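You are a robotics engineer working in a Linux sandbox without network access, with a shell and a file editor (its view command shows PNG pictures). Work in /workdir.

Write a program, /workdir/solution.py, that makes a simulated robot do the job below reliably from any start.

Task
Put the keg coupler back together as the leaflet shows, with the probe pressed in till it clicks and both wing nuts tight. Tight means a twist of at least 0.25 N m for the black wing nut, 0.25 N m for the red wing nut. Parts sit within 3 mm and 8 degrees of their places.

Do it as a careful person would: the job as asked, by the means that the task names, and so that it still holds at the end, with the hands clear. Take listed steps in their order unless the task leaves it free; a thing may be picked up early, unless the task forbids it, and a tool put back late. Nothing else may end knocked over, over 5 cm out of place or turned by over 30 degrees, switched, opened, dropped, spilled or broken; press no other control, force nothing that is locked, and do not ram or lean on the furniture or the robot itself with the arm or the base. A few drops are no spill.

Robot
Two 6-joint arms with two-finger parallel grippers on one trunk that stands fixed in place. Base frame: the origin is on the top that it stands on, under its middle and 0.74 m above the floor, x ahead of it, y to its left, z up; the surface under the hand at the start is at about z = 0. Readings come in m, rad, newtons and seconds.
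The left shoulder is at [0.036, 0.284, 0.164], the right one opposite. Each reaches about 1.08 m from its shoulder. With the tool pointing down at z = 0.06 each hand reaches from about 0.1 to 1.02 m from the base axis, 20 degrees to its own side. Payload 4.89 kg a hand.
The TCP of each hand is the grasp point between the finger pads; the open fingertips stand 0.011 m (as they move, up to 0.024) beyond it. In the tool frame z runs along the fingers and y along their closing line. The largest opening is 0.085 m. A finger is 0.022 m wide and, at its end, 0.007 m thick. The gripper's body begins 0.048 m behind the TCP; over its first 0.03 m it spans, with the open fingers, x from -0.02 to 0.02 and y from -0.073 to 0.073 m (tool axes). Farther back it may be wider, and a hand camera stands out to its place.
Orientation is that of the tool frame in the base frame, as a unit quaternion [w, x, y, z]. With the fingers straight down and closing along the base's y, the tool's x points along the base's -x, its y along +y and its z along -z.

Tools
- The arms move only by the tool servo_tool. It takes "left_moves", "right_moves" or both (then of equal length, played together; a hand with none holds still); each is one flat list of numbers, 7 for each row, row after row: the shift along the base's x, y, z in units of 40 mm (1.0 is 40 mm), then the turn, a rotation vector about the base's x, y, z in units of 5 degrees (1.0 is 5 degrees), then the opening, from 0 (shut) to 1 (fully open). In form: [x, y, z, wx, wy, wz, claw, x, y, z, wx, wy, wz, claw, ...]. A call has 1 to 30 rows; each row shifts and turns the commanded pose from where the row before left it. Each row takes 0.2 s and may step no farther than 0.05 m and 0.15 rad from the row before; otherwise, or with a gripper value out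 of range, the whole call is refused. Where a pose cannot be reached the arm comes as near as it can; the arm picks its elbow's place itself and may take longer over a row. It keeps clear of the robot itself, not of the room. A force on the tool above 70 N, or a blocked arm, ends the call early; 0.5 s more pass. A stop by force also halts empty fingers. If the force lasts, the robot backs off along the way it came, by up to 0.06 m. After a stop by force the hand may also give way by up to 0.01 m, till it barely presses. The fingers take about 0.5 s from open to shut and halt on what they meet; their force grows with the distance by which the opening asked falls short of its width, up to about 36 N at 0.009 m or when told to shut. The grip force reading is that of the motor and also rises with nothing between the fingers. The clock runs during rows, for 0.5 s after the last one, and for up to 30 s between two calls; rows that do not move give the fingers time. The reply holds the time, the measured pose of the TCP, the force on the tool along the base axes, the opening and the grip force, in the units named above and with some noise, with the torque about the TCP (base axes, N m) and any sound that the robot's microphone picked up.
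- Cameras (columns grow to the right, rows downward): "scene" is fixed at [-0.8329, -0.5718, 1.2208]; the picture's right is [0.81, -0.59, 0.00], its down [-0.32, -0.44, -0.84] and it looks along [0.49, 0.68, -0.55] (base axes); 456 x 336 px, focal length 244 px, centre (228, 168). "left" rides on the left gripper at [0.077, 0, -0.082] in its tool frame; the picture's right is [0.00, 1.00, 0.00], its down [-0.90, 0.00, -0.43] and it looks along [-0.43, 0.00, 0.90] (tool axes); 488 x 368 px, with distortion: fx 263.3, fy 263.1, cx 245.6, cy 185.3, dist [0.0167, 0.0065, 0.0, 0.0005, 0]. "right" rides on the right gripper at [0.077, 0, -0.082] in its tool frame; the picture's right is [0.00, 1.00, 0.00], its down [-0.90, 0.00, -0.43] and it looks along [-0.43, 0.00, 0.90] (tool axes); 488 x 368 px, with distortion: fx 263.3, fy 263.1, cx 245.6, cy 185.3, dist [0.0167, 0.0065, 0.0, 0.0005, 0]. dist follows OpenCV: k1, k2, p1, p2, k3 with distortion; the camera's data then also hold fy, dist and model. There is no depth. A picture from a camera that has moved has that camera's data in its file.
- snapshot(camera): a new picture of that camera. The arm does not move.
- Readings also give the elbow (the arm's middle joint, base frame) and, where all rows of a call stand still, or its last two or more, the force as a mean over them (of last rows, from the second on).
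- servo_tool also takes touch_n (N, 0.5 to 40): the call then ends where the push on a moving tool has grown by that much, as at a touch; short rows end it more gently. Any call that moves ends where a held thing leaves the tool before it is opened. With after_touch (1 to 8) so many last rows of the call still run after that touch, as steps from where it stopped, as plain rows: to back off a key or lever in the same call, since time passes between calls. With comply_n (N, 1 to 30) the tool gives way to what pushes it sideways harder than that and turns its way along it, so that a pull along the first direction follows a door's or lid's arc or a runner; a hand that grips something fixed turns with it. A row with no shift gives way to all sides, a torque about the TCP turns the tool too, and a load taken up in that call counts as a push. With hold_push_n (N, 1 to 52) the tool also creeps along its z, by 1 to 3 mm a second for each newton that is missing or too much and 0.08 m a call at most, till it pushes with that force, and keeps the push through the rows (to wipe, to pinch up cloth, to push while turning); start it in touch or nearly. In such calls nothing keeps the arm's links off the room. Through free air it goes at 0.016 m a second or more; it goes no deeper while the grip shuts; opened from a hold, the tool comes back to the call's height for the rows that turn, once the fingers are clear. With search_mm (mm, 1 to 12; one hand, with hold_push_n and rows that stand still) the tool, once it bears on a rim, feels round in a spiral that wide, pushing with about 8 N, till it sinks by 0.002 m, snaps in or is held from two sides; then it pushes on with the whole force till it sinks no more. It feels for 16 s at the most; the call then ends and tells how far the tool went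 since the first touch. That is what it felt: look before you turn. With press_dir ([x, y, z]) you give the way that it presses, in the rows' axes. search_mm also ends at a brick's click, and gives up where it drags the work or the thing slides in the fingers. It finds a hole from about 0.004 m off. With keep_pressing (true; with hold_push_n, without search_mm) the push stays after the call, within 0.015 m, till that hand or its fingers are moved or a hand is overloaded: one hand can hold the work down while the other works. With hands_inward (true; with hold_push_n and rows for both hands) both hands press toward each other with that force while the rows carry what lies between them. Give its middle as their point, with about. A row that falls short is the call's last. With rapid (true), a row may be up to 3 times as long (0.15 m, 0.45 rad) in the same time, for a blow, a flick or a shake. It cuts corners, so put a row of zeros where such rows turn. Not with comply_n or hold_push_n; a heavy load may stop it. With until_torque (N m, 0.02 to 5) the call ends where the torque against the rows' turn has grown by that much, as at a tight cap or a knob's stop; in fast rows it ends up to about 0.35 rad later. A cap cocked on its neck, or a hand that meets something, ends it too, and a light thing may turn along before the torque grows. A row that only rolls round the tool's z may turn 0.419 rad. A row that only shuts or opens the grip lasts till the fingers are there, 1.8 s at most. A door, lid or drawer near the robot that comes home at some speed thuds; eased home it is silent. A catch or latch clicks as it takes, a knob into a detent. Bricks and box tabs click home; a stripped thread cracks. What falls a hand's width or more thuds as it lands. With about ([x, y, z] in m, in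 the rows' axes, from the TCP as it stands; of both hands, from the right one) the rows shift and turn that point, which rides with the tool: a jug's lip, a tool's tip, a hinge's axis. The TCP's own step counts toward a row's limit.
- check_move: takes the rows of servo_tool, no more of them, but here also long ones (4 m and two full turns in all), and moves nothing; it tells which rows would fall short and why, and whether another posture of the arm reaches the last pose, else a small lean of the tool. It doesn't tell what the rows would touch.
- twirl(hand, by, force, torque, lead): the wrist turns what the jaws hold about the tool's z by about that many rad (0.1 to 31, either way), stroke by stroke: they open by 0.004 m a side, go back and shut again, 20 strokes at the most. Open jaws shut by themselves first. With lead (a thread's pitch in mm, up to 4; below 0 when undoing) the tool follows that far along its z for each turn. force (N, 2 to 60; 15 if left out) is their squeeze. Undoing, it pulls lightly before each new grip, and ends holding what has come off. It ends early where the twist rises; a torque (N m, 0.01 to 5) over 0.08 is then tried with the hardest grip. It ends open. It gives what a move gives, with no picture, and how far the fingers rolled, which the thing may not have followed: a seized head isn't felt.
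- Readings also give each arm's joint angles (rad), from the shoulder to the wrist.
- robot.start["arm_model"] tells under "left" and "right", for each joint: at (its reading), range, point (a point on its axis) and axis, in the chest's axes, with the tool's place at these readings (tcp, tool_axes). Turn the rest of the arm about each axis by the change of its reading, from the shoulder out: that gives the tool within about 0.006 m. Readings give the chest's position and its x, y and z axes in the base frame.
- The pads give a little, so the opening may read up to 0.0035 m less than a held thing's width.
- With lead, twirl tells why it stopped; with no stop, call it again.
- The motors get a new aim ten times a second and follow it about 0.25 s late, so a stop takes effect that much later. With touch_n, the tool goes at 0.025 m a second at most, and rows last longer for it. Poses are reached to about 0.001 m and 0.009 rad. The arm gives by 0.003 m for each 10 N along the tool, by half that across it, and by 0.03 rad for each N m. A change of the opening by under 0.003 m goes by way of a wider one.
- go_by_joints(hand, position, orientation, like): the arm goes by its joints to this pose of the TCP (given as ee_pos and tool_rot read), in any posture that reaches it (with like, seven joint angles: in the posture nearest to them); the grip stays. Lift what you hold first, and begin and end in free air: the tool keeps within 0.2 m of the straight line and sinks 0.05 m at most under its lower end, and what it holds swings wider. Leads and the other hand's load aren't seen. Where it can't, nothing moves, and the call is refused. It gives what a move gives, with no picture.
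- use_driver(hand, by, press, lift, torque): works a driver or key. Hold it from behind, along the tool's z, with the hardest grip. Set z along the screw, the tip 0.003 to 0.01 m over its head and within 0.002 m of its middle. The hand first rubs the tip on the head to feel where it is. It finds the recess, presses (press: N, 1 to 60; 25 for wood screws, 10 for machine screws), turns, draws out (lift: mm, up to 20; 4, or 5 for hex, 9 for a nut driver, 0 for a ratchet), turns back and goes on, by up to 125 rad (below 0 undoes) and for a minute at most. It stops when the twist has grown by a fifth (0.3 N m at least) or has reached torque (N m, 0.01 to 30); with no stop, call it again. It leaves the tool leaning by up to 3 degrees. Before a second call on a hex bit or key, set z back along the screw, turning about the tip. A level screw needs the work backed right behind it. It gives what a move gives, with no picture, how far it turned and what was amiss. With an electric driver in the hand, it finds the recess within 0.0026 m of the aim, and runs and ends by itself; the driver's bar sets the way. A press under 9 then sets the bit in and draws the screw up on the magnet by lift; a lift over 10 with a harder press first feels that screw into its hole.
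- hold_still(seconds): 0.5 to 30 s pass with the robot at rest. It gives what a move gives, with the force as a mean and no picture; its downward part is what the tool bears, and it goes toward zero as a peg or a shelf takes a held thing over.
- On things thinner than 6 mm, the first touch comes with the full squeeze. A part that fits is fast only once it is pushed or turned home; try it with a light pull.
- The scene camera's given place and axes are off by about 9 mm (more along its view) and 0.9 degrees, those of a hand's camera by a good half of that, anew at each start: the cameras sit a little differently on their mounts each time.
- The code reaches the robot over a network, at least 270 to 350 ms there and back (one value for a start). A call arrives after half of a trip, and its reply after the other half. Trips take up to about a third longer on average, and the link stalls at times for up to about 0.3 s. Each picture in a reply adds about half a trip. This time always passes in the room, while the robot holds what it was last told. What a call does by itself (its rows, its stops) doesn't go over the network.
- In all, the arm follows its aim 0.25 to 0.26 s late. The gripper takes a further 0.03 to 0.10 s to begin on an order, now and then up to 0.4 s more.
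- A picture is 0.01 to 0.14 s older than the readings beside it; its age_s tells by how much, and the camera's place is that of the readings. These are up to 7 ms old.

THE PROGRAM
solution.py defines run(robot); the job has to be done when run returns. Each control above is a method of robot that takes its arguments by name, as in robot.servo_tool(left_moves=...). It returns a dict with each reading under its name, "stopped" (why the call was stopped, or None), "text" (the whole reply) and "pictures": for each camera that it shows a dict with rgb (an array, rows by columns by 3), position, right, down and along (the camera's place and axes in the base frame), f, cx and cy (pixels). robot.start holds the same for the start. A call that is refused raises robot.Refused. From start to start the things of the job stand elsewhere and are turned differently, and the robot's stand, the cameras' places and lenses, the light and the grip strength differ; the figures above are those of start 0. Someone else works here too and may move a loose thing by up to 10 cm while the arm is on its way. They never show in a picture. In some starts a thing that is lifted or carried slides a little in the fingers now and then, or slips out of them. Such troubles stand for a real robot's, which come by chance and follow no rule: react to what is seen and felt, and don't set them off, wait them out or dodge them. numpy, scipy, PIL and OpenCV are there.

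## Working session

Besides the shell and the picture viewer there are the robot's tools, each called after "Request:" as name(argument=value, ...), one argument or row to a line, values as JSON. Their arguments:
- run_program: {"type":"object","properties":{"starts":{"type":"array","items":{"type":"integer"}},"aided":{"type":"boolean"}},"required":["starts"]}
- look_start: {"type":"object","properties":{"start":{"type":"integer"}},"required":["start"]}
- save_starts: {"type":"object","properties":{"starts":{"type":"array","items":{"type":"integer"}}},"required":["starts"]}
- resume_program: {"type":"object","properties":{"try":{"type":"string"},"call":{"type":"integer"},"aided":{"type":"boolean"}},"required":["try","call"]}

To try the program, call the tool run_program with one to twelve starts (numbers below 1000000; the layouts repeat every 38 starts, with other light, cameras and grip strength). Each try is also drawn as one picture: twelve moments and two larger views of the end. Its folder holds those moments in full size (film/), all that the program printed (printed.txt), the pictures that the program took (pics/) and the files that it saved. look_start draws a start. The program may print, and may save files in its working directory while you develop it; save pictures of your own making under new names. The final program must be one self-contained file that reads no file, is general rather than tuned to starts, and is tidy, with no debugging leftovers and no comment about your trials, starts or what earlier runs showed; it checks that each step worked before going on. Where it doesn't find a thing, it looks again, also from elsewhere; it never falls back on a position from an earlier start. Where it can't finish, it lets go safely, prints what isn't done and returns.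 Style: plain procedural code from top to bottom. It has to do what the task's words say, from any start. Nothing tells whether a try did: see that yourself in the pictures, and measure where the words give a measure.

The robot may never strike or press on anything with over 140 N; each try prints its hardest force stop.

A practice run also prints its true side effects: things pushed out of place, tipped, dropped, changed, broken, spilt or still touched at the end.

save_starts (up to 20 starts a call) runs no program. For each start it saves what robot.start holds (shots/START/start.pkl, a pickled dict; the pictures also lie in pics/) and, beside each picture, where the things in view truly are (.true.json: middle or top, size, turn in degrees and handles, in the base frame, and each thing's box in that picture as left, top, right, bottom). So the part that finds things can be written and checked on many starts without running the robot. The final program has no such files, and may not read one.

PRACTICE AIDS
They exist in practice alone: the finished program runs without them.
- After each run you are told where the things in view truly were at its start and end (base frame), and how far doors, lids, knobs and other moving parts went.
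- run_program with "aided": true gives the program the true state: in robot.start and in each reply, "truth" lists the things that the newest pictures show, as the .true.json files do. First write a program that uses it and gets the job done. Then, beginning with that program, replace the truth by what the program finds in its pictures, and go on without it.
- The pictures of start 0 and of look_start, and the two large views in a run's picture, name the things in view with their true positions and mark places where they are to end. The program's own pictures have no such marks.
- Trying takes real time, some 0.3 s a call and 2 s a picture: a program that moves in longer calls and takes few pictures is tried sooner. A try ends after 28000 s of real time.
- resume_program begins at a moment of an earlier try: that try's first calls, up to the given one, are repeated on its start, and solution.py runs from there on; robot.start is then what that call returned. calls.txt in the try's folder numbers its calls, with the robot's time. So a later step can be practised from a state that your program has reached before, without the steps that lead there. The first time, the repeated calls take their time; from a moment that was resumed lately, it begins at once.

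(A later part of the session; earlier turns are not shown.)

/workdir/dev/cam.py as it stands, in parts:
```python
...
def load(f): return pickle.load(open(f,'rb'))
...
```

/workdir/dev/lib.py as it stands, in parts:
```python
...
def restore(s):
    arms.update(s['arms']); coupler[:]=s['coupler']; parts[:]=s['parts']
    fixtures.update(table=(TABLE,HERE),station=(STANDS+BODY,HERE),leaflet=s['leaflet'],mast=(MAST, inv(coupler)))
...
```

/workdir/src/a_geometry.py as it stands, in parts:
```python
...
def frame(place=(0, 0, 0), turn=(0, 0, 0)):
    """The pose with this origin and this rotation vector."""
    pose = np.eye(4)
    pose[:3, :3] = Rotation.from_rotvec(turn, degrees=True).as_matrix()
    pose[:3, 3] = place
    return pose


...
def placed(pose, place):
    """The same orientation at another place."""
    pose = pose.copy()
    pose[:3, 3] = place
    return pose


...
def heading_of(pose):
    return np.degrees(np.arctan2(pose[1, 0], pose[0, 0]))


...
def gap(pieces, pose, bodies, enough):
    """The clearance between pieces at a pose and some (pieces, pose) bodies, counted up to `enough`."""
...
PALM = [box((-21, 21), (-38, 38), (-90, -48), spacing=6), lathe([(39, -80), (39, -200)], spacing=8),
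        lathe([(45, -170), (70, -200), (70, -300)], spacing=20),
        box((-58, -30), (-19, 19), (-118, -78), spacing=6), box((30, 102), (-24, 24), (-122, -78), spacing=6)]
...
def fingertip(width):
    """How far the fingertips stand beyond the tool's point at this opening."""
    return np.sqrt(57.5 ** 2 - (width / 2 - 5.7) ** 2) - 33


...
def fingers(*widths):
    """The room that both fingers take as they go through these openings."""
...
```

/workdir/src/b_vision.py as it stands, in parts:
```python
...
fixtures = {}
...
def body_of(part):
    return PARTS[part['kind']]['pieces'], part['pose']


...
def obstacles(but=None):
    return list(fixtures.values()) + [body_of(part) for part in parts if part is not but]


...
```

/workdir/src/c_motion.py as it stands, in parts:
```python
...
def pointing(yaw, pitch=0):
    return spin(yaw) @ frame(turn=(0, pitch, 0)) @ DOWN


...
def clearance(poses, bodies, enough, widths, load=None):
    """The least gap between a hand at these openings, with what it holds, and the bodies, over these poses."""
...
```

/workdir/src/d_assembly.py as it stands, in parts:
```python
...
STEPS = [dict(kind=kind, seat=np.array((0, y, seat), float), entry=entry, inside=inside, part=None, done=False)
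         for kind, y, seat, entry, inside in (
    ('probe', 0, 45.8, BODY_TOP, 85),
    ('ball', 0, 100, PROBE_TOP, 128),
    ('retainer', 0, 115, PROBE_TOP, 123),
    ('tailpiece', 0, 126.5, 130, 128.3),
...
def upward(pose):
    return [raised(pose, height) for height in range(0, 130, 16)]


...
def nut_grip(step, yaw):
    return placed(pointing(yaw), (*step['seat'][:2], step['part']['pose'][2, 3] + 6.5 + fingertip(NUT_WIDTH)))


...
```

```bash
cd /workdir && cat src/d_assembly.py
```

```text
# ---------------------------------------------------------------- the leaflet's steps

# For each part in turn: its seat, the height of its foot where it first meets the work, and where it is safely in.
STEPS = [dict(kind=kind, seat=np.array((0, y, seat), float), entry=entry, inside=inside, part=None, done=False)
         for kind, y, seat, entry, inside in (
    ('probe', 0, 45.8, BODY_TOP, 85),
    ('ball', 0, 100, PROBE_TOP, 128),
    ('retainer', 0, 115, PROBE_TOP, 123),
    ('tailpiece', 0, 126.5, 130, 128.3),
    ('black nut', 0, 117, 163.5, 124.5),
    ('valve', GAS_PORT, 65.5, GAS_TOP, 77),
    ('tailpiece', GAS_PORT, 83, 86.5, 84.8),
    ('red nut', GAS_PORT, 73, 120, 80.3))]


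def missing_kinds():
    kinds = [step['kind'] for step in STEPS]
    for part in parts:
        kinds.remove(part['kind'])
    return kinds


# ---------------------------------------------------------------- finding a part from close by

def hands_for(place):
    """Both hands, the nearer one first."""
    return HANDS if apply(coupler, place)[1] > 0 else HANDS[::-1]


def look_round(robot, hand, place, distance, yaw=0, but=None):
    """A picture of a place from above and one at a slant."""
    call_on(robot, hand)
    first = look_at(robot, hand, place, yaw, STRAIGHT_DOWN, distance, but=but)
    return [first, look_at(robot, hand, place, yaw, -15, distance - 20, [first], but)]


def review(shots, middle, reach, dismissed):
    """Bring what is known of the loose parts in an area up to date."""
    for part in loose():
        kind = part['kind']
        if norm((middle_of(kind, part['pose']) - middle)[:2]) < reach:
            others = screens() + [body_of(other) for other in loose() if other is not part]
            if sum(len(edge_points(PARTS[kind], part['pose'], shot, others)[0]) for shot in shots) > 60:
                part['pose'], score = settle(kind, part['pose'], shots, others, leeway(kind, part['pose']))
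                if score < 0.7 * SEEN:
                    forget(part)
    find_parts(shots, missing_kinds(), middle[:2], (reach, reach), dismissed)


def search_spots(last):
    """Places to look at, each with a yaw to look from: over the whole table twice, the nearest to the last one first."""
    spots = apply(inv(coupler), [(x, y, 0) for x in (90, 240, 390) for y in range(-500, 501, 200)])
    spots = sorted(spots, key=lambda spot: norm((spot - last)[:2]))
    return ([(last, 0)] + [(spot, 0) for spot in spots]
            + [(spot, -80 * np.sign(apply(coupler, spot)[1])) for spot in spots])


def locate(robot, kind, last, dismissed):
    """A loose part of this kind as it lies now, and the close pictures that show it."""
    spots = search_spots(last)
    for _ in range(50):
        if loose(kind):
            part = min(loose(kind), key=lambda part: tilt_of(part['pose']))
            place = middle_of(kind, part['pose'])
            shots = look_round(robot, hands_for(place)[0], place, 220, but=part)
            if part['pose'][2, 3] < 40:
                forget(part)
            review(shots, place, 120, dismissed)
            for part in loose(kind):
                if norm(middle_of(kind, part['pose']) - place) < 35:
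                    return part, shots
            dismissed.append((kind, place))
            spots.insert(0, (place * (1, 1, 0), 0))
        elif spots:
            spot, yaw = spots.pop(0)
            try:
                review(look_round(robot, hands_for(spot)[0], spot, 320, yaw), spot, 160, dismissed)
            except NoWay:
                continue
    raise Lost(f'the {kind} is nowhere to be seen')


# ---------------------------------------------------------------- picking up

# For each part: the height at which it is held, its width there, how far the fingertips reach past that point,
# and, where it matters, the turns of the hand against the part that suit this grip.
NUT_GRIPS = [(11, 34, 6, (0, -15, 15, -30, 30)), (18, 58, 6, (90,))]
GRIPS = {'probe': [(68, 24.4, 10, None)], 'ball': [(6, 12, 4, None)], 'retainer': [(13, 21, 4.5, None)],
         'tailpiece': [(22, 10.4, 7, None)], 'valve': [(18.5, 21, 4.5, None)],
         'black nut': NUT_GRIPS, 'red nut': NUT_GRIPS}
PITCHES = (-25, -15, 0, 15, 25, 35, 45, 52)
HOVER = frame((0, 0, -40))
SQUEEZE = 9


def wrapped(angle):
    return (angle + 180) % 360 - 180


def awkwardness(yaw, pitch):
    return (yaw / 110) ** 2 + abs(pitch) / 20


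def upright_pitch(load):
    """The hand's pitch at which what it holds stands upright."""
    return np.degrees(np.arctan2(load['pose'][0, 2], -load['pose'][2, 2]))


def upward(pose):
    return [raised(pose, height) for height in range(0, 130, 16)]


def room_cost(poses, bodies, load):
    """What a tight spot costs the hand, or None where it has no room. The first pose may come close to the floor."""
    widths = load['width'], load['opening']
    if clearance(poses[:1], bodies, 0.7, widths) < 0.7:
        return None
    room = clearance([raised(pose, 6) for pose in poses], bodies, 6, widths)
    if room < 1.2 or clearance([raised(poses[-1], 250)], bodies, HEADROOM + 2, widths) < HEADROOM + 2:
        return None
    return (6 - room) ** 2 / 5


def seatings(step, load, bodies):
    """(cost, tool pose) pairs that stand the load on its seat and leave the hand room, the best first."""
    upright, pitch = inv(load['pose']), upright_pitch(load)
    if abs(pitch) > 66:
        return iter(())
    yaw = numbers_of(upright)[5]
    headings = (90, -90) if step['kind'] == 'probe' else np.arange(-150, 151, 30) - yaw
    lift = 5 if step['kind'] == 'probe' else max(0, step['inside'] - step['seat'][2] - 2)
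    options = [(awkwardness(wrapped(yaw + heading), pitch), placed(spin(heading), step['seat']) @ upright)
               for heading in headings]
    return best_first(options, lambda tool: room_cost(upward(raised(tool, lift)), bodies, load))


def grasps(step, part):
    """Ways to take a part, the best first. Each has the tool's pose and the load that the hand then holds."""
    kind, pose = part['kind'], part['pose']
    bodies = obstacles(part)
    options = []
    for height, width, reach, turns in GRIPS[kind]:
        if 8 < tilt_of(pose) < 172:
            base, turns = np.degrees(np.arctan2(pose[1, 2], pose[0, 2])), (0,)
        else:
            base = heading_of(pose) if turns else 0
        for turn, half, pitch in itertools.product(turns or range(0, 180, 15), (0, 180), PITCHES):
            yaw = wrapped(base + turn + half)
            tool = placed(pointing(yaw, pitch), apply(pose, (0, 0, height)))
            held = inv(tool) @ (centred(kind, tool @ DOWN, tool[:3, 3]) if kind == 'ball' else pose)
            lean = upright_pitch(dict(pose=held))
            regrasp = 5 + abs(lean - np.clip(lean, PITCHES[0], PITCHES[-1])) / 12
            least = min(regrasp, abs(lean) / 20 if abs(lean) <= 66 else np.inf)
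            for side, depth, margin in itertools.product((0, -3.5, 3.5, -7, 7), {reach, 2.5, 8}, (6, 3.5)):
                shift = np.array((side, 0, depth - fingertip(width)))
                cost = (awkwardness(yaw, pitch) + least + abs(side) / 5 + abs(depth - reach) / 2 + (6 - margin) / 3
                        + (abs(turn) / 30 if turns else 0))
                load = dict(kind=kind, pose=placed(held, held[:3, 3] - shift), height=height, width=width,
                            opening=width + 2 * margin)
                options.append((cost, dict(tool=placed(tool, apply(tool, shift)), load=load, turn=(yaw, pitch),
                                           least=least, regrasp=regrasp)))

    def extra_cost(grasp):
        tool, load = grasp['tool'], grasp['load']
        astray = [tool @ frame((x, 0, 1.2)) for x in (-1.2, 1.2)]
        if clearance(astray, [body_of(part)], 0.2, (load['width'] + 1.5, load['opening'])) < 0.2:
            return None
        back = [tool, *between(tool, tool @ HOVER, [0.5]), *upward(tool @ HOVER)]
        here = room_cost(back, bodies, load)
        if here is None or any(gap(PARTS[kind]['pieces'], pose @ load['pose'], bodies, 0) < -1.5 for pose in back[1:]):
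            return None
        there, _ = next(seatings(step, load, bodies), (np.inf, None))
        return here + min(there, grasp['regrasp']) - grasp['least']

    return (grasp for _, grasp in best_first(options, extra_cost))


def reach_for(robot, step, part):
    """Bring a hand over a part, set to grasp it; gives the hand and the grasp."""
    for hand in hands_for(part['pose'][:3, 3]):
        call_on(robot, hand)
        refused = set()
        for grasp in grasps(step, part):
            if grasp['turn'] not in refused:
                load = grasp['load']
                widths = round(arms[hand]['width']), load['opening']
                if way := way_to(robot, hand, grasp['tool'] @ HOVER, widths, then=[grasp['tool']]):
                    arms[hand]['opening'] = load['opening']
                    glide(robot, hand, *way)
                    return hand, grasp
                refused.add(grasp['turn'])
                if len(refused) > 25:
                    break
    raise NoWay(f'no hand can get at the {part["kind"]}')


def holds(hand):
    load = arms[hand]['load']
    return bool(load) and abs(arms[hand]['width'] + 0.5 - load['width']) < 3.5


def shut_on(robot, hand, width):
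    for opening in (width + 2, width - 2, width - SQUEEZE):
        set_opening(robot, hand, opening)


def squared(pose, height):
    """A part's pose in the hand once the pads have centred and squared it at this height."""
    point, axis = apply(pose, (0, 0, height)), pose[:3, 2]
    turn = np.degrees(np.cross(axis, axis * (1, 0, 1) / norm(axis[::2])))
    return frame(point * (1, 0, 1), turn) @ frame(-point) @ pose


def pick_up(robot, step, part, shots):
    """Take a loose part; gives the hand that then holds it."""
    kind = part['kind']
    hand, grasp = reach_for(robot, step, part)
    shot = take_picture(robot, hand)
    pose, _ = settle(kind, part['pose'], shots + [shot], screens(part), leeway(kind, part['pose']))
    if proof(kind, pose, [shot], screens(part)) < 0.6 * SEEN:
        raise Mishap(f'the {kind} is no longer where it was')
    tool = frame(middle_of(kind, pose) - middle_of(kind, part['pose'])) @ grasp['tool']
    if feel(robot, hand, tool, 6, step=4)['stopped']:
        if norm((tool_pose(hand) - tool)[:3, 3]) > 3:
            raise Mishap(f'the fingers met something on their way to the {kind}')
        glide(robot, hand, tool_pose(hand) @ frame((0, 0, -0.7)))
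    load = grasp['load']
    held = inv(tool_pose(hand)) @ tool @ load['pose'] if kind == 'ball' else inv(tool_pose(hand)) @ pose
    shut_on(robot, hand, load['width'])
    arms[hand]['load'] = dict(load, pose=squared(held, load['height']))
    if not holds(hand):
        raise Mishap(f'the fingers missed the {kind}')
    forget(part)
    glide(robot, hand, raised(aim_of(hand), 2), aim_of(hand) @ HOVER, pace=15)
    return hand


# ---------------------------------------------------------------- putting down and putting in

FREE_SPOT = [lathe([(60, 1), (60, 30)], spacing=10)]


def regard_load(robot, hand):
    """Look how the part now sits in the hand, in which it may have slid."""
    shot = take_picture(robot, hand)
    load, tool = arms[hand]['load'], tool_of(shot)
    kind = load['kind']
    if not holds(hand):
        raise Mishap(f'the {kind} has slipped out')
    spreads = 0.8, 0.3, 2, 0.3, 0.01 if kind == 'ball' else 2, 0.01 if kind in ROUND else 5
    fits = []
    for slide in (0, -2.5, -5, -7.5, -10, -12.5, 2.5, 5):
        fits.append(settle(kind, raised(tool @ load['pose'], slide), [shot], screens(), spreads, (4, 3, 2, 1.5),
                           spin(numbers_of(tool)[5])))
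        if fits[-1][1] > SURE:
            break
    pose, score = max(fits, key=lambda fit: fit[1])
    if score < 0.6 * SEEN:
        raise Mishap(f'the {kind} sits askew in the hand')
    load['pose'] = inv(tool) @ pose


def release(robot, hand):
    """Let go of the load and draw back; gives the pose in which it was left."""
    load = arms[hand]['load']
    pose = tool_pose(hand) @ load['pose']
    set_opening(robot, hand, load['opening'])
    arms[hand]['load'] = None
    glide(robot, hand, raised(aim_of(hand), 40), pace=20)
    return pose


def set_down(robot, hand):
    """Put the load on a free spot of the table, as nearly upright as the hand can."""
    load = arms[hand]['load']
    kind, bodies = load['kind'], obstacles()
    options = []
    for x, y, yaw, pitch in itertools.product((140, 190, 240), (-240, -160, 160, 240), (0, -60, 60, -120, 120),
                                              (*PITCHES, upright_pitch(load))):
        spot = apply(inv(coupler), (x, y, 0))
        pose = dropped(kind, centred(kind, pointing(yaw, pitch) @ load['pose'], spot))
        cost = tilt_of(pose) / 8 + awkwardness(yaw, pitch) / 2 + norm((spot - aim_of(hand)[:3, 3])[:2]) / 150
        options.append((cost, (spot, pose @ inv(load['pose']))))

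    def extra_cost(option):
        spot, tool = option
        return room_cost(upward(tool), bodies, load) if gap(FREE_SPOT, frame(spot), bodies, 0) >= 0 else None

    for _, (_, tool) in itertools.islice(best_first(options, extra_cost), 25):
        if way := way_to(robot, hand, raised(tool, 20), load=load, then=[tool]):
            glide(robot, hand, *way, pace=30)
            feel(robot, hand, raised(tool, -8), 3)
            parts.append(dict(kind=kind, pose=release(robot, hand), fitted=False))
            return
    raise NoWay(f'there is no free spot for the {kind}')


def foot_height(hand):
    return (tool_pose(hand) @ arms[hand]['load']['pose'])[2, 3]


def over_seat(hand, step, height):
    """The tool's pose that holds the load upright over its seat with its foot at this height."""
    held = arms[hand]['load']['pose']
    heading = heading_of(aim_of(hand) @ held)
    if step['kind'] == 'probe':
        heading = 90 * np.sign(heading)
    return placed(spin(heading), (*step['seat'][:2], height)) @ inv(held)


def put_in(robot, hand, step):
    """Carry the load to its seat and lower it till it is in; gives the pose in which it was let go."""
    load = arms[hand]['load']
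    kind, high = step['kind'], step['entry'] + 22
    for _, tool in seatings(step, load, obstacles()):
        if way := way_to(robot, hand, raised(tool, high - step['seat'][2]), load=load, then=[tool]):
            glide(robot, hand, *way, pace=30)
            break
    else:
        raise NoWay(f'the {kind} cannot be put in as it is held')
    for _ in range(3):
        regard_load(robot, hand)
        glide(robot, hand, over_seat(hand, step, step['entry'] + 6), pace=10)
        lowest = step['inside'] - 2 if kind == 'probe' else step['seat'][2] - 3
        feel(robot, hand, over_seat(hand, step, lowest), 3, step=1.5)
        if holds(hand) and foot_height(hand) > step['inside']:
            servo(robot, hand, [aim_of(hand)], hold_push_n=6, search_mm=4, press_dir=[0, 0, -1])
        if holds(hand) and foot_height(hand) <= step['inside']:
            if kind == 'probe':
                feel(robot, hand, over_seat(hand, step, step['seat'][2] + 2), 20, step=3)
            return release(robot, hand)
        glide(robot, hand, raised(aim_of(hand), high - foot_height(hand)), pace=10)
    raise Mishap(f'the {kind} does not go in')


# ---------------------------------------------------------------- checking a seat

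def seen_on_seat(step, shots):
    """Fit the pose of a part that has been put in to these pictures; gives how well it shows."""
    kind, part = step['kind'], step['part']
    bodies = screens(part)
    pose = placed(spin(heading_of(part['pose'])), (*step['seat'][:2], part['pose'][2, 3]))
    if kind.endswith('nut'):
        pose = max((pose @ spin(turn) for turn in range(0, 180, 5)),
                   key=lambda pose: agreement(PARTS[kind], pose, shots, bodies)[0, 0])
    spreads = 0.3, 0.3, 3, 3, 3, 0.01 if kind in ROUND else 10
    part['pose'], score = max((settle(kind, raised(pose, height), shots, bodies, spreads, (4, 3, 2, 1.5))
                               for height in (0, -2, 3)), key=lambda fit: fit[1])
    return score


def sits_well(step, above=2.5):
    pose = step['part']['pose']
    offset = pose[:3, 3] - step['seat']
    return norm(offset[:2]) < 2.5 and -3 < offset[2] < above and tilt_of(pose) < 7


def check_seat(robot, hand, step, above=2.5, shots=()):
    """Make sure that a part is on its seat, or at most so far above it; if not, it counts as loose again."""
    kind, part = step['kind'], step['part']
    if shots and seen_on_seat(step, shots) > SEEN and sits_well(step, above):
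        return
    shots = look_round(robot, hand, middle_of(kind, frame(step['seat'])), 160, but=part)
    part['pose'] = placed(part['pose'], step['seat'])
    if seen_on_seat(step, shots) > SEEN and sits_well(step, above):
        return
    step.update(part=None, done=False)
    forget(part)
    perches = [placed(spin(heading) @ frame(turn=(0, tilt, 0)), step['seat'] + (0, 0, height))
               for height in np.linspace(0, step['entry'] - step['seat'][2], 5)
               for tilt in (0, 12, 25) for heading in range(0, 360, 30)]
    perches.sort(key=lambda pose: -proof(kind, pose, shots, screens()))
    pose, score = max((settle(kind, pose, shots, screens(), (4, 4, 4, 10, 10, 10), (6, 4, 3, 2, 1.5)) for pose in perches[:10]),
                      key=lambda fit: fit[1])
    if score > SEEN:
        parts.append(dict(kind=kind, pose=pose, fitted=False, score=score))
    raise Mishap(f'the {kind} is not on its seat')


def look_into_probe(robot, hand):
    return look_at(robot, hand, (0, 0, PROBE_TOP), 0, STRAIGHT_DOWN, 130, but=STEPS[0]['part'])


def press_probe(robot, hand, step):
    """Press on the probe's top with the fingertips till it clicks."""
    opening = 10
    tool = placed(pointing(np.clip(numbers_of(aim_of(hand))[5], -90, 90)), (0, 0, PROBE_TOP + fingertip(opening)))
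    arms[hand]['opening'] = opening
    travel(robot, hand, raised(tool, 40))
    glide(robot, hand, raised(tool, step['part']['pose'][2, 3] - step['seat'][2] + 8), pace=20)
    feel(robot, hand, raised(tool, -12), 28)
    proud = tool_pose(hand)[2, 3] - tool[2, 3]
    glide(robot, hand, raised(tool, 40), pace=20)
    step['part']['pose'] = placed(step['part']['pose'], step['seat'] + (0, 0, proud))
    if abs(proud) > 1.2:
        raise Mishap('the probe does not go home')


# ---------------------------------------------------------------- screwing a nut down

NUT_WIDTH = 34
NUT_OPENING = 41
# The twist in N m that a nut is given, and the least that will do where the hand cannot give more.
TIGHT, TIGHT_ENOUGH = 0.55, 0.33


def nut_grip(step, yaw):
    return placed(pointing(yaw), (*step['seat'][:2], step['part']['pose'][2, 3] + 6.5 + fingertip(NUT_WIDTH)))


def plan_stroke(hand, step):
    """The yaws at which the longest free clockwise stroke begins and ends, with the fingers between the wings."""
    bodies = obstacles(step['part'])
    yaws = np.arange(105, -166, -3) if hand == 'left' else np.arange(165, -106, -3)
    turns = [clearance([nut_grip(step, yaw)], bodies, 2, (NUT_WIDTH,)) >= 2 for yaw in yaws] + [False]
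    opens = [clearance(upward(nut_grip(step, yaw))[:3], bodies, 1.5, (NUT_WIDTH, NUT_OPENING)) >= 1.5 for yaw in yaws]
    strokes = []
    for first, start in enumerate(yaws):
        askew = abs(wrapped(2 * (start - heading_of(step['part']['pose'])))) / 2
        if askew <= 30 and opens[first]:
            strokes += [(start - yaws[last] - askew / 2, start, yaws[last])
                        for last in range(first + 1, turns.index(False, first)) if opens[last]]
    if not strokes:
        raise NoWay(f'there is no room to turn the {step["kind"]}')
    return max(strokes)[1:]


def stroke(robot, hand, step):
    """Grip the nut, turn it as far as the hand can or till it is tight, and let go; gives the twist reached."""
    arm = arms[hand]
    start, end = plan_stroke(hand, step)
    if abs(turn := start - numbers_of(aim_of(hand))[5]) > 10:
        roll(robot, hand, turn, 20)
    glide(robot, hand, raised(nut_grip(step, start), 22), pace=20)
    if feel(robot, hand, nut_grip(step, start), 8, step=5)['stopped']:
        raise Mishap(f'the fingers met the {step["kind"]}')
    set_opening(robot, hand, NUT_WIDTH - SQUEEZE)
    twist = 0
    if roll(robot, hand, end - start, 15, hold_push_n=5, until_torque=0.25)['stopped']:
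        while (twist := max(twist, abs(arm['twist']))) < TIGHT and (left := numbers_of(aim_of(hand))[5] - end) > 2:
            roll(robot, hand, -min(left, 4 + 25 * (TIGHT - abs(arm['twist']))), 6)
        if abs(arm['twist']) > 0.1:
            roll(robot, hand, 20 * abs(arm['twist']), 8)
    set_opening(robot, hand, NUT_OPENING)
    glide(robot, hand, raised(nut_grip(step, numbers_of(aim_of(hand))[5]), 26), pace=20)
    return twist


def screw_down(robot, hand, step):
    """Turn the nut, stroke by stroke, till it is tight; gives the last picture of it."""
    arms[hand]['opening'] = NUT_OPENING
    travel(robot, hand, raised(nut_grip(step, np.clip(numbers_of(aim_of(hand))[5], -90, 90)), 40))
    twists = [0]
    for _ in range(24):
        shot = take_picture(robot, hand)
        if seen_on_seat(step, [shot]) < 0.7 * SEEN:
            raise Mishap(f'the {step["kind"]} is not seen on its thread')
        if max(twists) >= TIGHT or sum(twist >= TIGHT_ENOUGH for twist in twists) > 2:
            return shot
        twists.append(stroke(robot, hand, step))
    raise Mishap(f'the {step["kind"]} does not get tight')


# ---------------------------------------------------------------- the job

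def do_step(robot, step, dismissed):
    """Do one step of the leaflet, or what is left of it, and check it."""
    kind = step['kind']
    if step['part']:
        hand, shots = hands_for(step['seat'])[0], []
    else:
        part, shots = locate(robot, kind, tool_pose(step.get('hand', 'left'))[:3, 3] * (1, 1, 0), dismissed)
        hand = step['hand'] = pick_up(robot, step, part, shots)
        pose = put_in(robot, hand, step)
        height = pose[2, 3] if kind == 'probe' or kind.endswith('nut') else step['seat'][2]
        step['part'] = dict(kind=kind, pose=placed(pose, (*step['seat'][:2], height)), fitted=True)
        parts.append(step['part'])
        shots = [take_picture(robot, hand)]
    if kind == 'probe':
        check_seat(robot, hand, step, 14, shots)
        press_probe(robot, hand, step)
        step['shot'] = look_into_probe(robot, hand)
    elif kind == 'ball':
        look_into_probe(robot, hand)
    elif kind.endswith('nut'):
        check_seat(robot, hand, step, 10, shots)
        check_seat(robot, hand, step, shots=[screw_down(robot, hand, step)])
    else:
        check_seat(robot, hand, step, shots=shots)
    step['done'] = True


def free_hands(robot):
    """Put down whatever is held, or else let go and draw back."""
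    for hand in HANDS:
        if holds(hand):
            set_down(robot, hand)
        elif tool_pose(hand)[2, 3] < 200 or arms[hand]['load']:
            arms[hand]['load'] = None
            set_opening(robot, hand, arms[hand]['width'] + 7)
            glide(robot, hand, aim_of(hand) @ HOVER, pace=20)


def run(robot):
    shots = get_bearings(robot)
    dismissed = []
    find_parts(shots, missing_kinds(), apply(inv(coupler), (260, 0, 0))[:2], (290, 520), dismissed)
    mishaps = 0
    while (left := [step for step in STEPS if not step['done']]) and mishaps < 8:
        try:
            do_step(robot, left[0], dismissed)
        except Mishap as mishap:
            print(mishap)
            mishaps += 1
            free_hands(robot)
            if isinstance(mishap, Lost):
                break
    for hand in HANDS:
        travel(robot, hand, rest_pose(hand))
```

```bash
cd /workdir && cat dev/hook.py dev/lib.py dev/show.py dev/t21.py; ls runs | tail -20; cat runs/021_start7/log.txt | tail -60
```

```text
# ---- development hook
import pickle as _pk, time as _tm, inspect as _in, re as _re
np.set_printoptions(suppress=True, linewidth=200)
_NAMES = {'check ball': 'ball', 'ball retainer': 'retainer', 'brass tailpiece': 'tailpiece', 'gas check valve': 'valve', 'black wing nut': 'black nut', 'red wing nut': 'red nut', 'coupler probe': 'probe'}
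_state = dict(n=0, t0=_tm.time(), clock=0, truth=None)
def _log(*a):
    with open('log.txt', 'a') as f: print('%4.0f' % _state['clock'], *a, file=f)
def _vs(kind, pose):
    m = middle_of(kind, pose); c = [(apply(inv(coupler), np.array(t['centre']) * 1000), t) for t in _state['truth'] or [] if _NAMES.get(t['name']) == kind]
    o = 'mid %s T%.0f Y%.0f' % (m.round(1), tilt_of(pose), heading_of(pose))
    if c:
        p, t = min(c, key=lambda r: norm(r[0] - m)); o += ' err %s true T%d Y%d' % ((m - p).round(1), t['tilt'], t['yaw'])
    return o
_take = take_picture
def take_picture(robot, hand):
    class R:
        hold_still = staticmethod(robot.hold_still)
        def snapshot(self, camera):
            r = robot.snapshot(camera=camera); _state['truth'] = r.get('truth'); return r
    shot = _take(R(), hand)
    shot['n'] = _state['n']; shot['truth'] = _state.get('truth'); _state['n'] += 1
    shot['by'] = [f.function for f in _in.stack(0)[1:7]]
    _pk.dump(dict(shot, rgb=shot['rgb'].astype('u1'), vivid=None, arms=arms, coupler=coupler, parts=parts, leaflet=fixtures.get('leaflet')), open('s%03d.pkl' % shot['n'], 'wb'))
    return shot
_note = note
def note(reply):
    _note(reply)
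    _state['clock'] = reply['clock']; _state['reply'] = reply
    if reply['clock'] > _CAP: raise _Cap()
class _Cap(Exception): pass
_CAP = 1400
def _wrap(name, after):
    f = globals()[name]
    def g(*a, **k):
        try: r = f(*a, **k)
        except Mishap as e:
            if not getattr(e, 'seen', 0): e.seen = 1; _log('MISHAP in', name, ':', e, 's%d' % (_state['n'] - 1))
            raise
        m = after(r, *a, **k)
        if m: _log(name, m)
        return r
    globals()[name] = g
def _foot(hand):
    return ' foot %s' % (tool_pose(hand) @ arms[hand]['load']['pose'])[:3, 3].round(1) if arms[hand]['load'] else ' tcp %s' % tool_pose(hand)[:3, 3].round(1)
def _servo(r, robot, hand, poses, **o):
    heard = _re.findall(r'heard: [^\n]*', r['text'])
    if heard or 'search_mm' in o or ('touch_n' in o and (r['stopped'] or arms[hand]['load'])) or (r['stopped'] and 'until_torque' not in o):
        return '%s %s%s F%s w%.1f %s' % (list(o.values()), _re.sub(r'stopped in row \d+ \(\w+ hand\): |; the commanded pose.*|the force on the tool changed by as much as was', '', str(r['stopped']))[:150], _foot(hand), arms[hand]['force'].round(0), arms[hand]['width'], heard) + (' TEXT ' + r['text'][:300].replace('\n', '/') if 'search_mm' in o and not r['stopped'] else '')
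_wrap('servo', _servo)
_wrap('get_bearings', lambda r, robot: '%s real %d' % (coupler[:2, 3].round(2), _tm.time() - _state['t0']))
_wrap('locate', lambda r, robot, kind, *a: '%s s%d %.2f %s known %d real %d' % (kind, _state['n'] - 1, r[0].get('score', 0), _vs(kind, r[0]['pose']), len(parts), _tm.time() - _state['t0']))
_wrap('reach_for', lambda r, robot, step, part: '%s yaw %.0f pitch %d open %d held %s' % (r[0], *r[1]['turn'], r[1]['load']['opening'], apply(r[1]['load']['pose'], (0, 0, r[1]['load']['height'])).round(1)))
_wrap('pick_up', lambda r, *a: 'w%.1f held %s' % (arms[r]['width'], arms[r]['load']['pose'][:3, 3].round(1)))
_settle = settle
def settle(*a, **k):
    r = _settle(*a, **k); _state['score'] = max(r[1], _state.get('score', 0) if _state.get('sn') == _state['n'] else 0); _state['sn'] = _state['n']; return r
_wrap('regard_load', lambda r, robot, hand: 's%d %.2f held %s yaw %.0f %s' % (_state['n'] - 1, _state['score'], arms[hand]['load']['pose'][:3, 3].round(1), numbers_of(tool_pose(hand))[5], _vs(arms[hand]['load']['kind'], tool_pose(hand) @ arms[hand]['load']['pose'])))
_wrap('seen_on_seat', lambda r, step, *a: 's%d %.2f foot %.1f %s' % (_state['n'] - 1, r, step['part']['pose'][2, 3], _vs(step['kind'], step['part']['pose'])))
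_wrap('plan_stroke', lambda r, *a: _state.update(stroke=r))
_wrap('stroke', lambda r, robot, hand, nut: '%d..%d ended %.0f twist %.2f' % (*_state['stroke'], numbers_of(aim_of(hand))[5], r))
_wrap('set_down', lambda r, *a: _vs(parts[-1]['kind'], parts[-1]['pose']))
for _n in ('put_in', 'press_probe', 'screw_down', 'do_step', 'check_seat', 'free_hands'): _wrap(_n, lambda *a: None)
_run = run
def run(robot):
    try: _run(robot)
    except _Cap: print('CAP')
    except Exception:
        import traceback; _log(traceback.format_exc()); print('CRASH', traceback.format_exc()[-150:])
    _log('END real %d' % (_tm.time() - _state['t0']), [s['done'] for s in STEPS].count(True))
import pickle, glob, time, sys, json
import numpy as np
np.set_printoptions(suppress=True, linewidth=200)
for _f in sorted(glob.glob('src/[a-z]_*.py')): exec(open(_f).read())
NAMES = {'check ball': 'ball', 'ball retainer': 'retainer', 'brass tailpiece': 'tailpiece', 'gas check valve': 'valve', 'black wing nut': 'black nut', 'red wing nut': 'red nut', 'coupler probe': 'probe'}
def shots_of(d):
    S=[pickle.load(open(f,'rb')) for f in sorted(glob.glob(d+'/s???.pkl'))]
    for s in S: s['rgb']=s['rgb'].astype('f'); s['vivid']=vivid(s['rgb'])
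    restore(S[-1]); return S
def restore(s):
    arms.update(s['arms']); coupler[:]=s['coupler']; parts[:]=s['parts']
    fixtures.update(table=(TABLE,HERE),station=(STANDS+BODY,HERE),leaflet=s['leaflet'],mast=(MAST, inv(coupler)))
def overlay(shot,items,centre=None,half=50,sc=3,text=''):
    im=cv2.resize(shot['rgb'][:,:,::-1],None,fx=sc,fy=sc,interpolation=cv2.INTER_CUBIC).clip(0,255); im=(255*(im/255.)**.75).astype('u1')
    for model,pose in items:
        for u,v in (edge_points(model,pose,shot,[(STANDS+BODY,HERE)])[1]+.5)*sc-.5:
            if 0<=v<im.shape[0]-1 and 0<=u<im.shape[1]-1: im[int(round(v)),int(round(u))]=(0,255,255) if model is not PARTS['tailpiece'] and model is not PARTS['valve'] else (255,255,0)
    if centre is not None:
        u,v=np.clip(project(shot,centre)[0].round().astype(int),0,(487,367)); im=cv2.copyMakeBorder(im,*[half*sc]*4,0)[v*sc:(v+2*half)*sc,u*sc:(u+2*half)*sc]
    im=im[::-1,::-1].copy(); cv2.putText(im,text,(2,10),0,.35,(255,255,255)); return im
def sheet(ims,cols,out='v/a.png'):
    ims=list(ims)
    while len(ims)%cols: ims.append(0*ims[0])
    cv2.imwrite(out,np.vstack([np.hstack(ims[i:i+cols]) for i in range(0,len(ims),cols)]))

def truth_of(shots):
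    T={}
    for s in shots:
        for t in s['truth'] or []:
            if t['name'] in NAMES:
                c=apply(inv(coupler),np.array(t['centre'])*1000); k=NAMES[t['name']]
                T[k,int(t['centre'][0]*1000)//9,int(t['centre'][1]*1000)//9]=(k,c,t['yaw'],t['tilt'])
    return list(T.values())
def versus(kind,pose,T):
    m=middle_of(kind,pose); c=[t for t in T if t[0]==kind]
    if not c: return m*np.nan,0,0
    t=min(c,key=lambda t:norm(t[1]-m))
    return m-t[1],tilt_of(pose)-t[3],0 if kind in ROUND else (heading_of(pose)-t[2]+90)%180-90
ALL=['probe','ball','retainer','tailpiece','black nut','valve','tailpiece','red nut']
# usage: show.py cols half sc run:n[:what] ...   what: load | kind name | none
exec(open('dev/lib.py').read())
cols,half,sc=map(int,sys.argv[1:4]); ims=[]
for a in sys.argv[4:]:
    d,n,*w=a.split(':'); w=w[0] if w else 'load'
    s=pickle.load(open('runs/%s/s%03d.pkl'%(d,int(n)),'rb')); s['rgb']=s['rgb'].astype('f'); s['vivid']=vivid(s['rgb']); restore(s)
    L=arms[s['hand']]['load']
    if w=='load' and L:
        pose=tool_of(s)@L['pose']; items=[(PARTS[L['kind']],pose)]; c=middle_of(L['kind'],pose); txt=str(agreement(PARTS[L['kind']],pose,[s],screens(),L['kind'])[:,0].round(2))
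    elif w.isdigit():
        st=STEPS[int(w)]; pose=frame(st['seat']); items=[(PARTS[st['kind']],pose)]; c=middle_of(st['kind'],pose); txt=str(agreement(PARTS[st['kind']],pose,[s],screens(),st['kind'])[:,0].round(2))
    else:
        items=[(PARTS[p['kind']],p['pose']) for p in parts] if w=='parts' else []; C=camera_of(s); c=apply(C,(0,0,100)) if w!='tip' else apply(tool_of(s),(0,0,30)); txt=''
    ims.append(overlay(s,items,c if half else None,half=half,sc=sc,text=a[-14:]+' '+txt))
sheet(ims,cols)
exec(open('dev/lib.py').read())
s=pickle.load(open('runs/021_start7/s063.pkl','rb')); restore(s)
for bh in (138,120,90):
  [p for p in parts if p['kind']=='black nut'][0]['pose']=frame((0,0,117),(0,0,bh))
  for h in range(0,180,30):
    STEPS[7]['part']=dict(kind='red nut',pose=frame((0,72,75),(0,0,h)))
    o=[]
    for hand in HANDS:
        try: o.append(tuple(map(int,plan_stroke(hand,STEPS[7]))))
        except Mishap: o.append(None)
    print(bh,h,o,end=' | ')
  print()
018_start3
018_start5
018_start6
018_start8
018_start9
019_start0
019_start11
019_start14
019_start17
019_start18
019_start3
019_start5
019_start9
020_start1
020_start2
020_start3
020_start7
021_start1
021_start3
021_start7
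 272 reach_for right yaw -15 pitch 0 open 33 held [ 0.  -0.  19.8]
 285 pick_up w20.3 held [ 0.7 -0.  33.7]
 291 regard_load s28 0.66 held [ 0.3 -0.  32.5] yaw -0 mid [ -0.5  -0.6 157. ] T2 Y13 err [-0.2 -0.4  1. ] true T0 Y166
 296 servo [3] stopped in row 7 (right hand): the force on the tool changed by as much as was asked; the commanded pose now lies on the row's line, as far along as t foot [ -0.7   0.4 124.1] F[-0. -1.  0.] w20.3 []
 302 servo [6, 4, [0, 0, -1]] stopped in row 3 (right hand): it sank and bears again, or is held from two sides; the commanded pose is now the measured one foot [ -1.1  -1.1 118. ] F[-0.  1.  1.] w20.5 []
 307 seen_on_seat s29 0.72 foot 116.0 mid [  0.1  -1.  123.5] T4 Y13 err [-0.6  0.2  0.5] true T1 Y143
 325 locate tailpiece s31 0.67 mid [ 82.7 -35.9  18.5] T0 Y0 err [0.  0.4 0.5] true T0 Y-20 known 8 real 389
 330 reach_for left yaw 15 pitch 0 open 22 held [-0.   0.  17.5]
 343 pick_up w10.7 held [-0.   0.  39.4]
 348 regard_load s33 0.60 held [-0.1  0.2 39.2] yaw 0 mid [  0.5  -0.1 169.4] T1 Y-15 err [-0.2  0.1  0.4] true T0 Y-35
 353 servo [3] stopped in row 8 (left hand): the force on the tool changed by as much as was asked; the commanded pose now lies on the row's line, as far along as th foot [  0.5   0.8 127.2] F[-0. -0.  1.] w10.7 []
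 359 seen_on_seat s34 0.74 foot 128.5 mid [  0.1  -0.2 147. ] T0 Y-15 err [-0.6  0.   2. ] true T1 Y-35
 370 locate black nut s36 0.67 mid [87.  88.6 12. ] T0 Y20 err [ 0.2 -0.1 -0. ] true T0 Y-160 known 8 real 441
 376 reach_for left yaw 20 pitch 0 open 46 held [ 0.   0.  17.4]
 389 pick_up w33.9 held [-0.3 -0.  29. ]
 395 regard_load s38 0.59 held [-0.8  0.1 30. ] yaw 0 mid [ -0.    0.9 197.9] T3 Y0 err [ 1.3  0.1 -1.1] true T0 Y-179
 406 servo [3] stopped in row 3 (left hand): the force on the tool changed by as much as was asked; the commanded pose now lies on the row's line, as far along as th foot [ -0.4  -0.1 123.7] F[ 0.  1. -1.] w33.9 []
 413 seen_on_seat s39 0.58 foot 120.6 mid [ -0.3   0.  132.6] T2 Y0 err [ 1.   0.3 -2.4] true T1 Y-180
 428 stroke 30..-105 ended -105 twist 0.00
 430 seen_on_seat s40 0.52 foot 121.3 mid [ -0.2  -0.6 133.3] T1 Y45 err [ 0.1 -0.4 -0.7] true T0 Y45
 447 stroke 72..-105 ended -105 twist 0.00
 449 seen_on_seat s41 0.50 foot 121.2 mid [  0.1  -1.2 133.2] T0 Y49 err [ 0.5 -0.   0.2] true T1 Y-132
 466 stroke 78..-105 ended -105 twist 0.00
 468 seen_on_seat s42 0.52 foot 119.3 mid [ -0.3  -0.6 131.3] T2 Y-134 err [-0.  -0.4 -0.7] true T0 Y45
 486 stroke 75..-105 ended -105 twist 0.00
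 487 seen_on_seat s43 0.53 foot 118.4 mid [ -0.   -0.6 130.4] T1 Y-135 err [ 0.3 -0.4 -0.6] true T0 Y-135
 505 stroke 72..-105 ended -105 twist 0.00
 506 seen_on_seat s44 0.54 foot 117.8 mid [ -0.1  -0.5 129.8] T1 Y-132 err [ 0.2 -0.3 -0.2] true T0 Y48
 524 stroke 75..-105 ended -105 twist 0.00
 525 seen_on_seat s45 0.52 foot 116.9 mid [ -0.2  -0.4 128.9] T1 Y-132 err [ 0.1 -0.2 -0.1] true T0 Y-132
 564 stroke 78..-105 ended -84 twist 0.71
 565 seen_on_seat s46 0.53 foot 115.5 mid [ -0.2  -0.8 127.5] T4 Y-42 err [ 0.1 -0.6 -1.5] true T0 Y138
 579 locate valve s48 0.77 mid [-174.1    6.2   10.5] T0 Y0 err [ 0.2  0.3 -0.5] true T0 Y99 known 8 real 715
 585 reach_for left yaw 0 pitch 0 open 33 held [-0.   0.  19.8]
 598 pick_up w20.9 held [ 0.1  0.  39.5]
 605 regard_load s50 0.63 held [-0.5  0.1 39.4] yaw -30 mid [ -0.2  71.7 114.3] T1 Y-29 err [ 0.  -0.1  0.3] true T0 Y69
 611 servo [3] stopped in row 15 (left hand): the force on the tool changed by as much as was asked; the commanded pose now lies on the row's line, as far along as t foot [-0.2 71.4 68.9] F[ 0.  0. -0.] w20.9 []
 617 seen_on_seat s51 0.74 foot 66.3 mid [-0.1 72.  76.8] T2 Y-29 err [0.1 0.2 0.8] true T0 Y51
 628 locate tailpiece s53 0.71 mid [ 70.9 190.8  18.5] T0 Y0 err [0.1 0.1 0.5] true T0 Y92 known 8 real 771
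 632 reach_for left yaw 0 pitch 0 open 22 held [-0.   0.  17.5]
 646 pick_up w10.9 held [-0.3  0.  40.1]
 651 regard_load s55 0.63 held [-0.4  0.1 39.9] yaw 0 mid [  0.5  72.4 127. ] T1 Y-1 err [-0.2  0.6  1. ] true T1 Y92
 656 servo [3] stopped in row 9 (left hand): the force on the tool changed by as much as was asked; the commanded pose now lies on the row's line, as far along as th foot [-0.  71.4 83. ] F[1. 0. 1.] w10.9 []
 662 seen_on_seat s56 0.64 foot 82.5 mid [ -0.1  71.8 101. ] T0 Y-1 err [ 0.1  0.  -0. ] true T0 Y92
 679 locate red nut s58 0.69 mid [ -92.4 -121.1   12. ] T0 Y39 err [-0.  0. -0.] true T0 Y40 known 8 real 824
 685 reach_for right yaw 39 pitch 0 open 46 held [-0.  -0.  17.4]
 698 pick_up w34.4 held [-0.1 -0.  28.6]
 706 regard_load s60 0.64 held [-0.7 -0.1 30.3] yaw -60 mid [ -0.3  72.3 152.5] T0 Y-59 err [-0.1 -0.5 -1.5] true T0 Y-59
 718 servo [3] stopped in row 5 (right hand): the force on the tool changed by as much as was asked; the commanded pose now lies on the row's line, as far along as t foot [ 0.  71.4 76.8] F[0. 0. 1.] w34.4 []
 725 seen_on_seat s61 0.65 foot 76.5 mid [-0.  71.9 88.5] T1 Y-58 err [ 0.2  0.1 -1.5] true T0 Y-59
 741 stroke 105..30 ended 30 twist 0.00
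 743 seen_on_seat s62 0.63 foot 75.9 mid [ 0.4 71.7 87.9] T1 Y45 err [ 0.7 -0.1 -2.1] true T0 Y-134
 757 stroke 75..30 ended 30 twist 0.00
 758 seen_on_seat s63 0.60 foot 76.7 mid [ 0.2 71.9 88.7] T2 Y-178 err [ 0.4  0.2 -1.3] true T0 Y-179
 758 MISHAP in plan_stroke : there is no room to turn the red nut s63
1426 MISHAP in locate : the red nut is nowhere to be seen s131
2116 MISHAP in locate : the red nut is nowhere to be seen s199
2808 MISHAP in locate : the red nut is nowhere to be seen s267
3541 MISHAP in locate : the red nut is nowhere to be seen s339
3572 run END real 4574
```

View /workdir/start0/pics/000_scene.png

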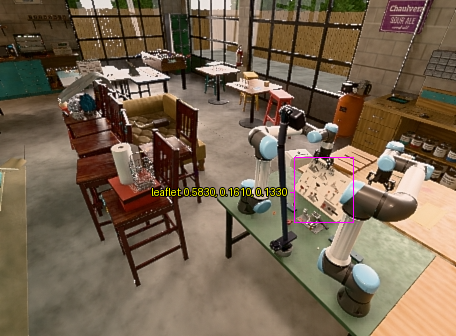

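```bash
cd /workdir && cat > dev/t22.py <<'EOF'
exec(open('dev/lib.py').read())
s=pickle.load(open('runs/021_start7/s063.pkl','rb')); restore(s)
for p in parts: print(p['kind'],p['pose'][:3,3].round(1),round(heading_of(p['pose'])),p['fitted'])
for bh in (138,90,0):
  [p for p in parts if p['kind']=='black nut'][0]['pose']=frame((0,0,117),(0,0,bh))
  STEPS[7]['part']=dict(kind='red nut',pose=frame((0,72,75),(0,0,0)))
  print('black',bh)
  for yaw in range(0,91,10):
    g=nut_grip(STEPS[7],yaw); o=[]
    for k,pc in enumerate(fingers(34)+PALM):
        for name,(ps,pose) in [('st',fixtures['station'])]+[(p['kind'],body_of(p)) for p in parts if p['kind']!='red nut']:
            for j,q in enumerate(ps):
                d=gap([pc],g,[([q],pose)],5)
                if d<4: o.append((k,name,j,round(float(d),1)))
    print(yaw,g[2,3].round(1),o)
EOF
python dev/t22.py; python dev/show.py 2 90 3 021_start7:62:parts 021_start7:63:parts
```

```text
probe [ 0.   0.  45.5] 90 True
ball [  0.   0. 100.] 0 True
retainer [  0.    0.  114.5] 14 True
tailpiece [  0.   0. 126.] -15 True
black nut [  0.2  -0.1 115.5] -42 True
valve [ 0.  72.  65.5] -29 True
tailpiece [ 0. 72. 83.] -1 True
black 138
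0 104.9 [(6, 'black nut', 0, 2.5), (6, 'black nut', 1, 1.3)]
10 104.9 [(6, 'black nut', 0, 1.6)]
20 104.9 [(5, 'black nut', 0, 3.7), (6, 'black nut', 0, 0.8)]
30 104.9 []
40 104.9 []
50 104.9 []
60 104.9 []
70 104.9 []
80 104.9 []
90 104.9 []
black 90
0 104.9 [(5, 'black nut', 1, -5.2), (6, 'black nut', 0, 2.5), (6, 'black nut', 1, -10.4)]
10 104.9 [(5, 'black nut', 1, -5.3), (6, 'black nut', 0, 1.5), (6, 'black nut', 1, -10.0)]
20 104.9 [(5, 'black nut', 0, 3.8), (5, 'black nut', 1, -1.6), (6, 'black nut', 0, 0.8), (6, 'black nut', 1, -2.6)]
30 104.9 [(6, 'black nut', 1, 3.7)]
40 104.9 []
50 104.9 []
60 104.9 []
70 104.9 []
80 104.9 []
90 104.9 []
black 0
0 104.9 [(6, 'black nut', 0, 2.5)]
10 104.9 [(6, 'black nut', 0, 1.5)]
20 104.9 [(5, 'black nut', 0, 3.8), (6, 'black nut', 0, 0.8)]
30 104.9 []
40 104.9 []
50 104.9 []
60 104.9 []
70 104.9 []
80 104.9 []
90 104.9 []
```

View /workdir/v/a.png

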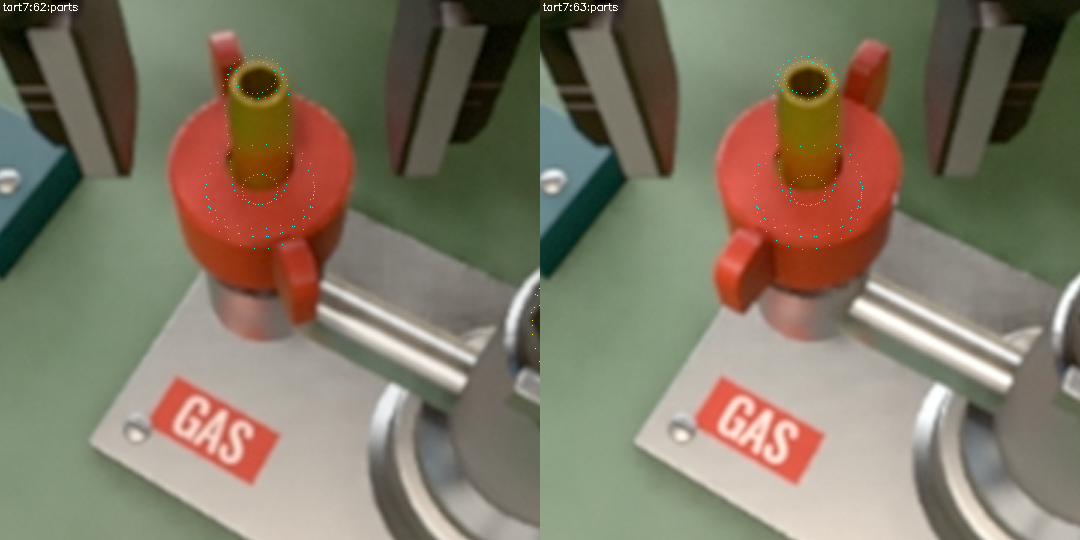

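```bash
cd /workdir && cat > dev/t22.py <<'EOF'
exec(open('dev/lib.py').read())
s=pickle.load(open('runs/021_start7/s063.pkl','rb')); restore(s)
def runs(ok,yaws):
    o=[];st=None
    for y,k in zip(yaws,ok):
        if k and st is None: st=y
        if not k and st is not None: o.append((int(st),int(y-3))); st=None
    if st is not None: o.append((int(st),int(yaws[-1])))
    return o
for tipz in (6.5,9,11):
  for bh in (0,30,45,60,75,90):
    [p for p in parts if p['kind']=='black nut'][0]['pose']=frame((0,0,117),(0,0,bh))
    bodies=obstacles(); yaws=np.arange(0,181,3)
    g=lambda y: placed(pointing(y),(0,72,73.5+tipz+fingertip(34)))
    t=[clearance([g(y)],bodies,2,(34,))>=2 for y in yaws]
    op=[clearance(upward(g(y))[:3],bodies,1.5,(34,41))>=1.5 for y in yaws]
    print(tipz,bh,runs(t,yaws),runs(op,yaws))
EOF
python dev/t22.py; grep -ho "grip_force: [0-9.]*" runs/021_start*/calls.txt | sort | uniq -c | sort -k3 -n | tail; ls runs/021_start7 | grep -v "^s[0-9]"; head -c 600 runs/021_start7/calls.txt
```

```text
6.5 0 [(27, 153)] [(27, 153)]
6.5 30 [(27, 153)] [(27, 36), (42, 153)]
6.5 45 [(42, 153)] [(42, 153)]
6.5 60 [(39, 153)] [(39, 153)]
6.5 75 [(36, 153)] [(36, 153)]
6.5 90 [(27, 153)] [(27, 153)]
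9 0 [(0, 9), (24, 156), (171, 180)] [(27, 153)]
9 30 [(0, 9), (24, 156), (171, 180)] [(27, 153)]
9 45 [(42, 156), (171, 174)] [(42, 153)]
9 60 [(42, 156)] [(39, 153)]
9 75 [(36, 156)] [(36, 153)]
9 90 [(27, 153)] [(27, 153)]
11 0 [(0, 9), (24, 156), (171, 180)] [(27, 153)]
11 30 [(0, 9), (24, 156), (171, 180)] [(27, 153)]
11 45 [(42, 156), (171, 174)] [(42, 153)]
11 60 [(42, 156)] [(39, 153)]
11 75 [(36, 156)] [(36, 153)]
11 90 [(27, 153)] [(27, 153)]
calls.txt
film
film.png
log.txt
pics
printed.txt
solution.py
1 1.7 s servo_tool
2 3.6 s servo_tool
3 3.9 s check_move
4 7.8 s servo_tool
5 8.2 s check_move
6 11.8 s servo_tool
7 13.2 s hold_still
8 13.5 s snapshot
9 14.1 s check_move
10 17.1 s servo_tool
11 18.5 s hold_still
12 18.8 s snapshot
13 19.4 s check_move
14 22.4 s servo_tool
15 23.8 s hold_still
16 24.2 s snapshot
17 24.7 s check_move
18 28.6 s servo_tool
19 28.9 s check_move
20 32.0 s servo_tool
21 33.3 s hold_still
22 33.7 s snapshot
23 34.2 s check_move
24 37.3 s servo_tool
25 38.7 s hold_still
26 39.0 s snapshot
27 39.5 s check_move
28 42.6 s servo_tool
29 44.0 s hold_still
30 44.3 s snaps
```

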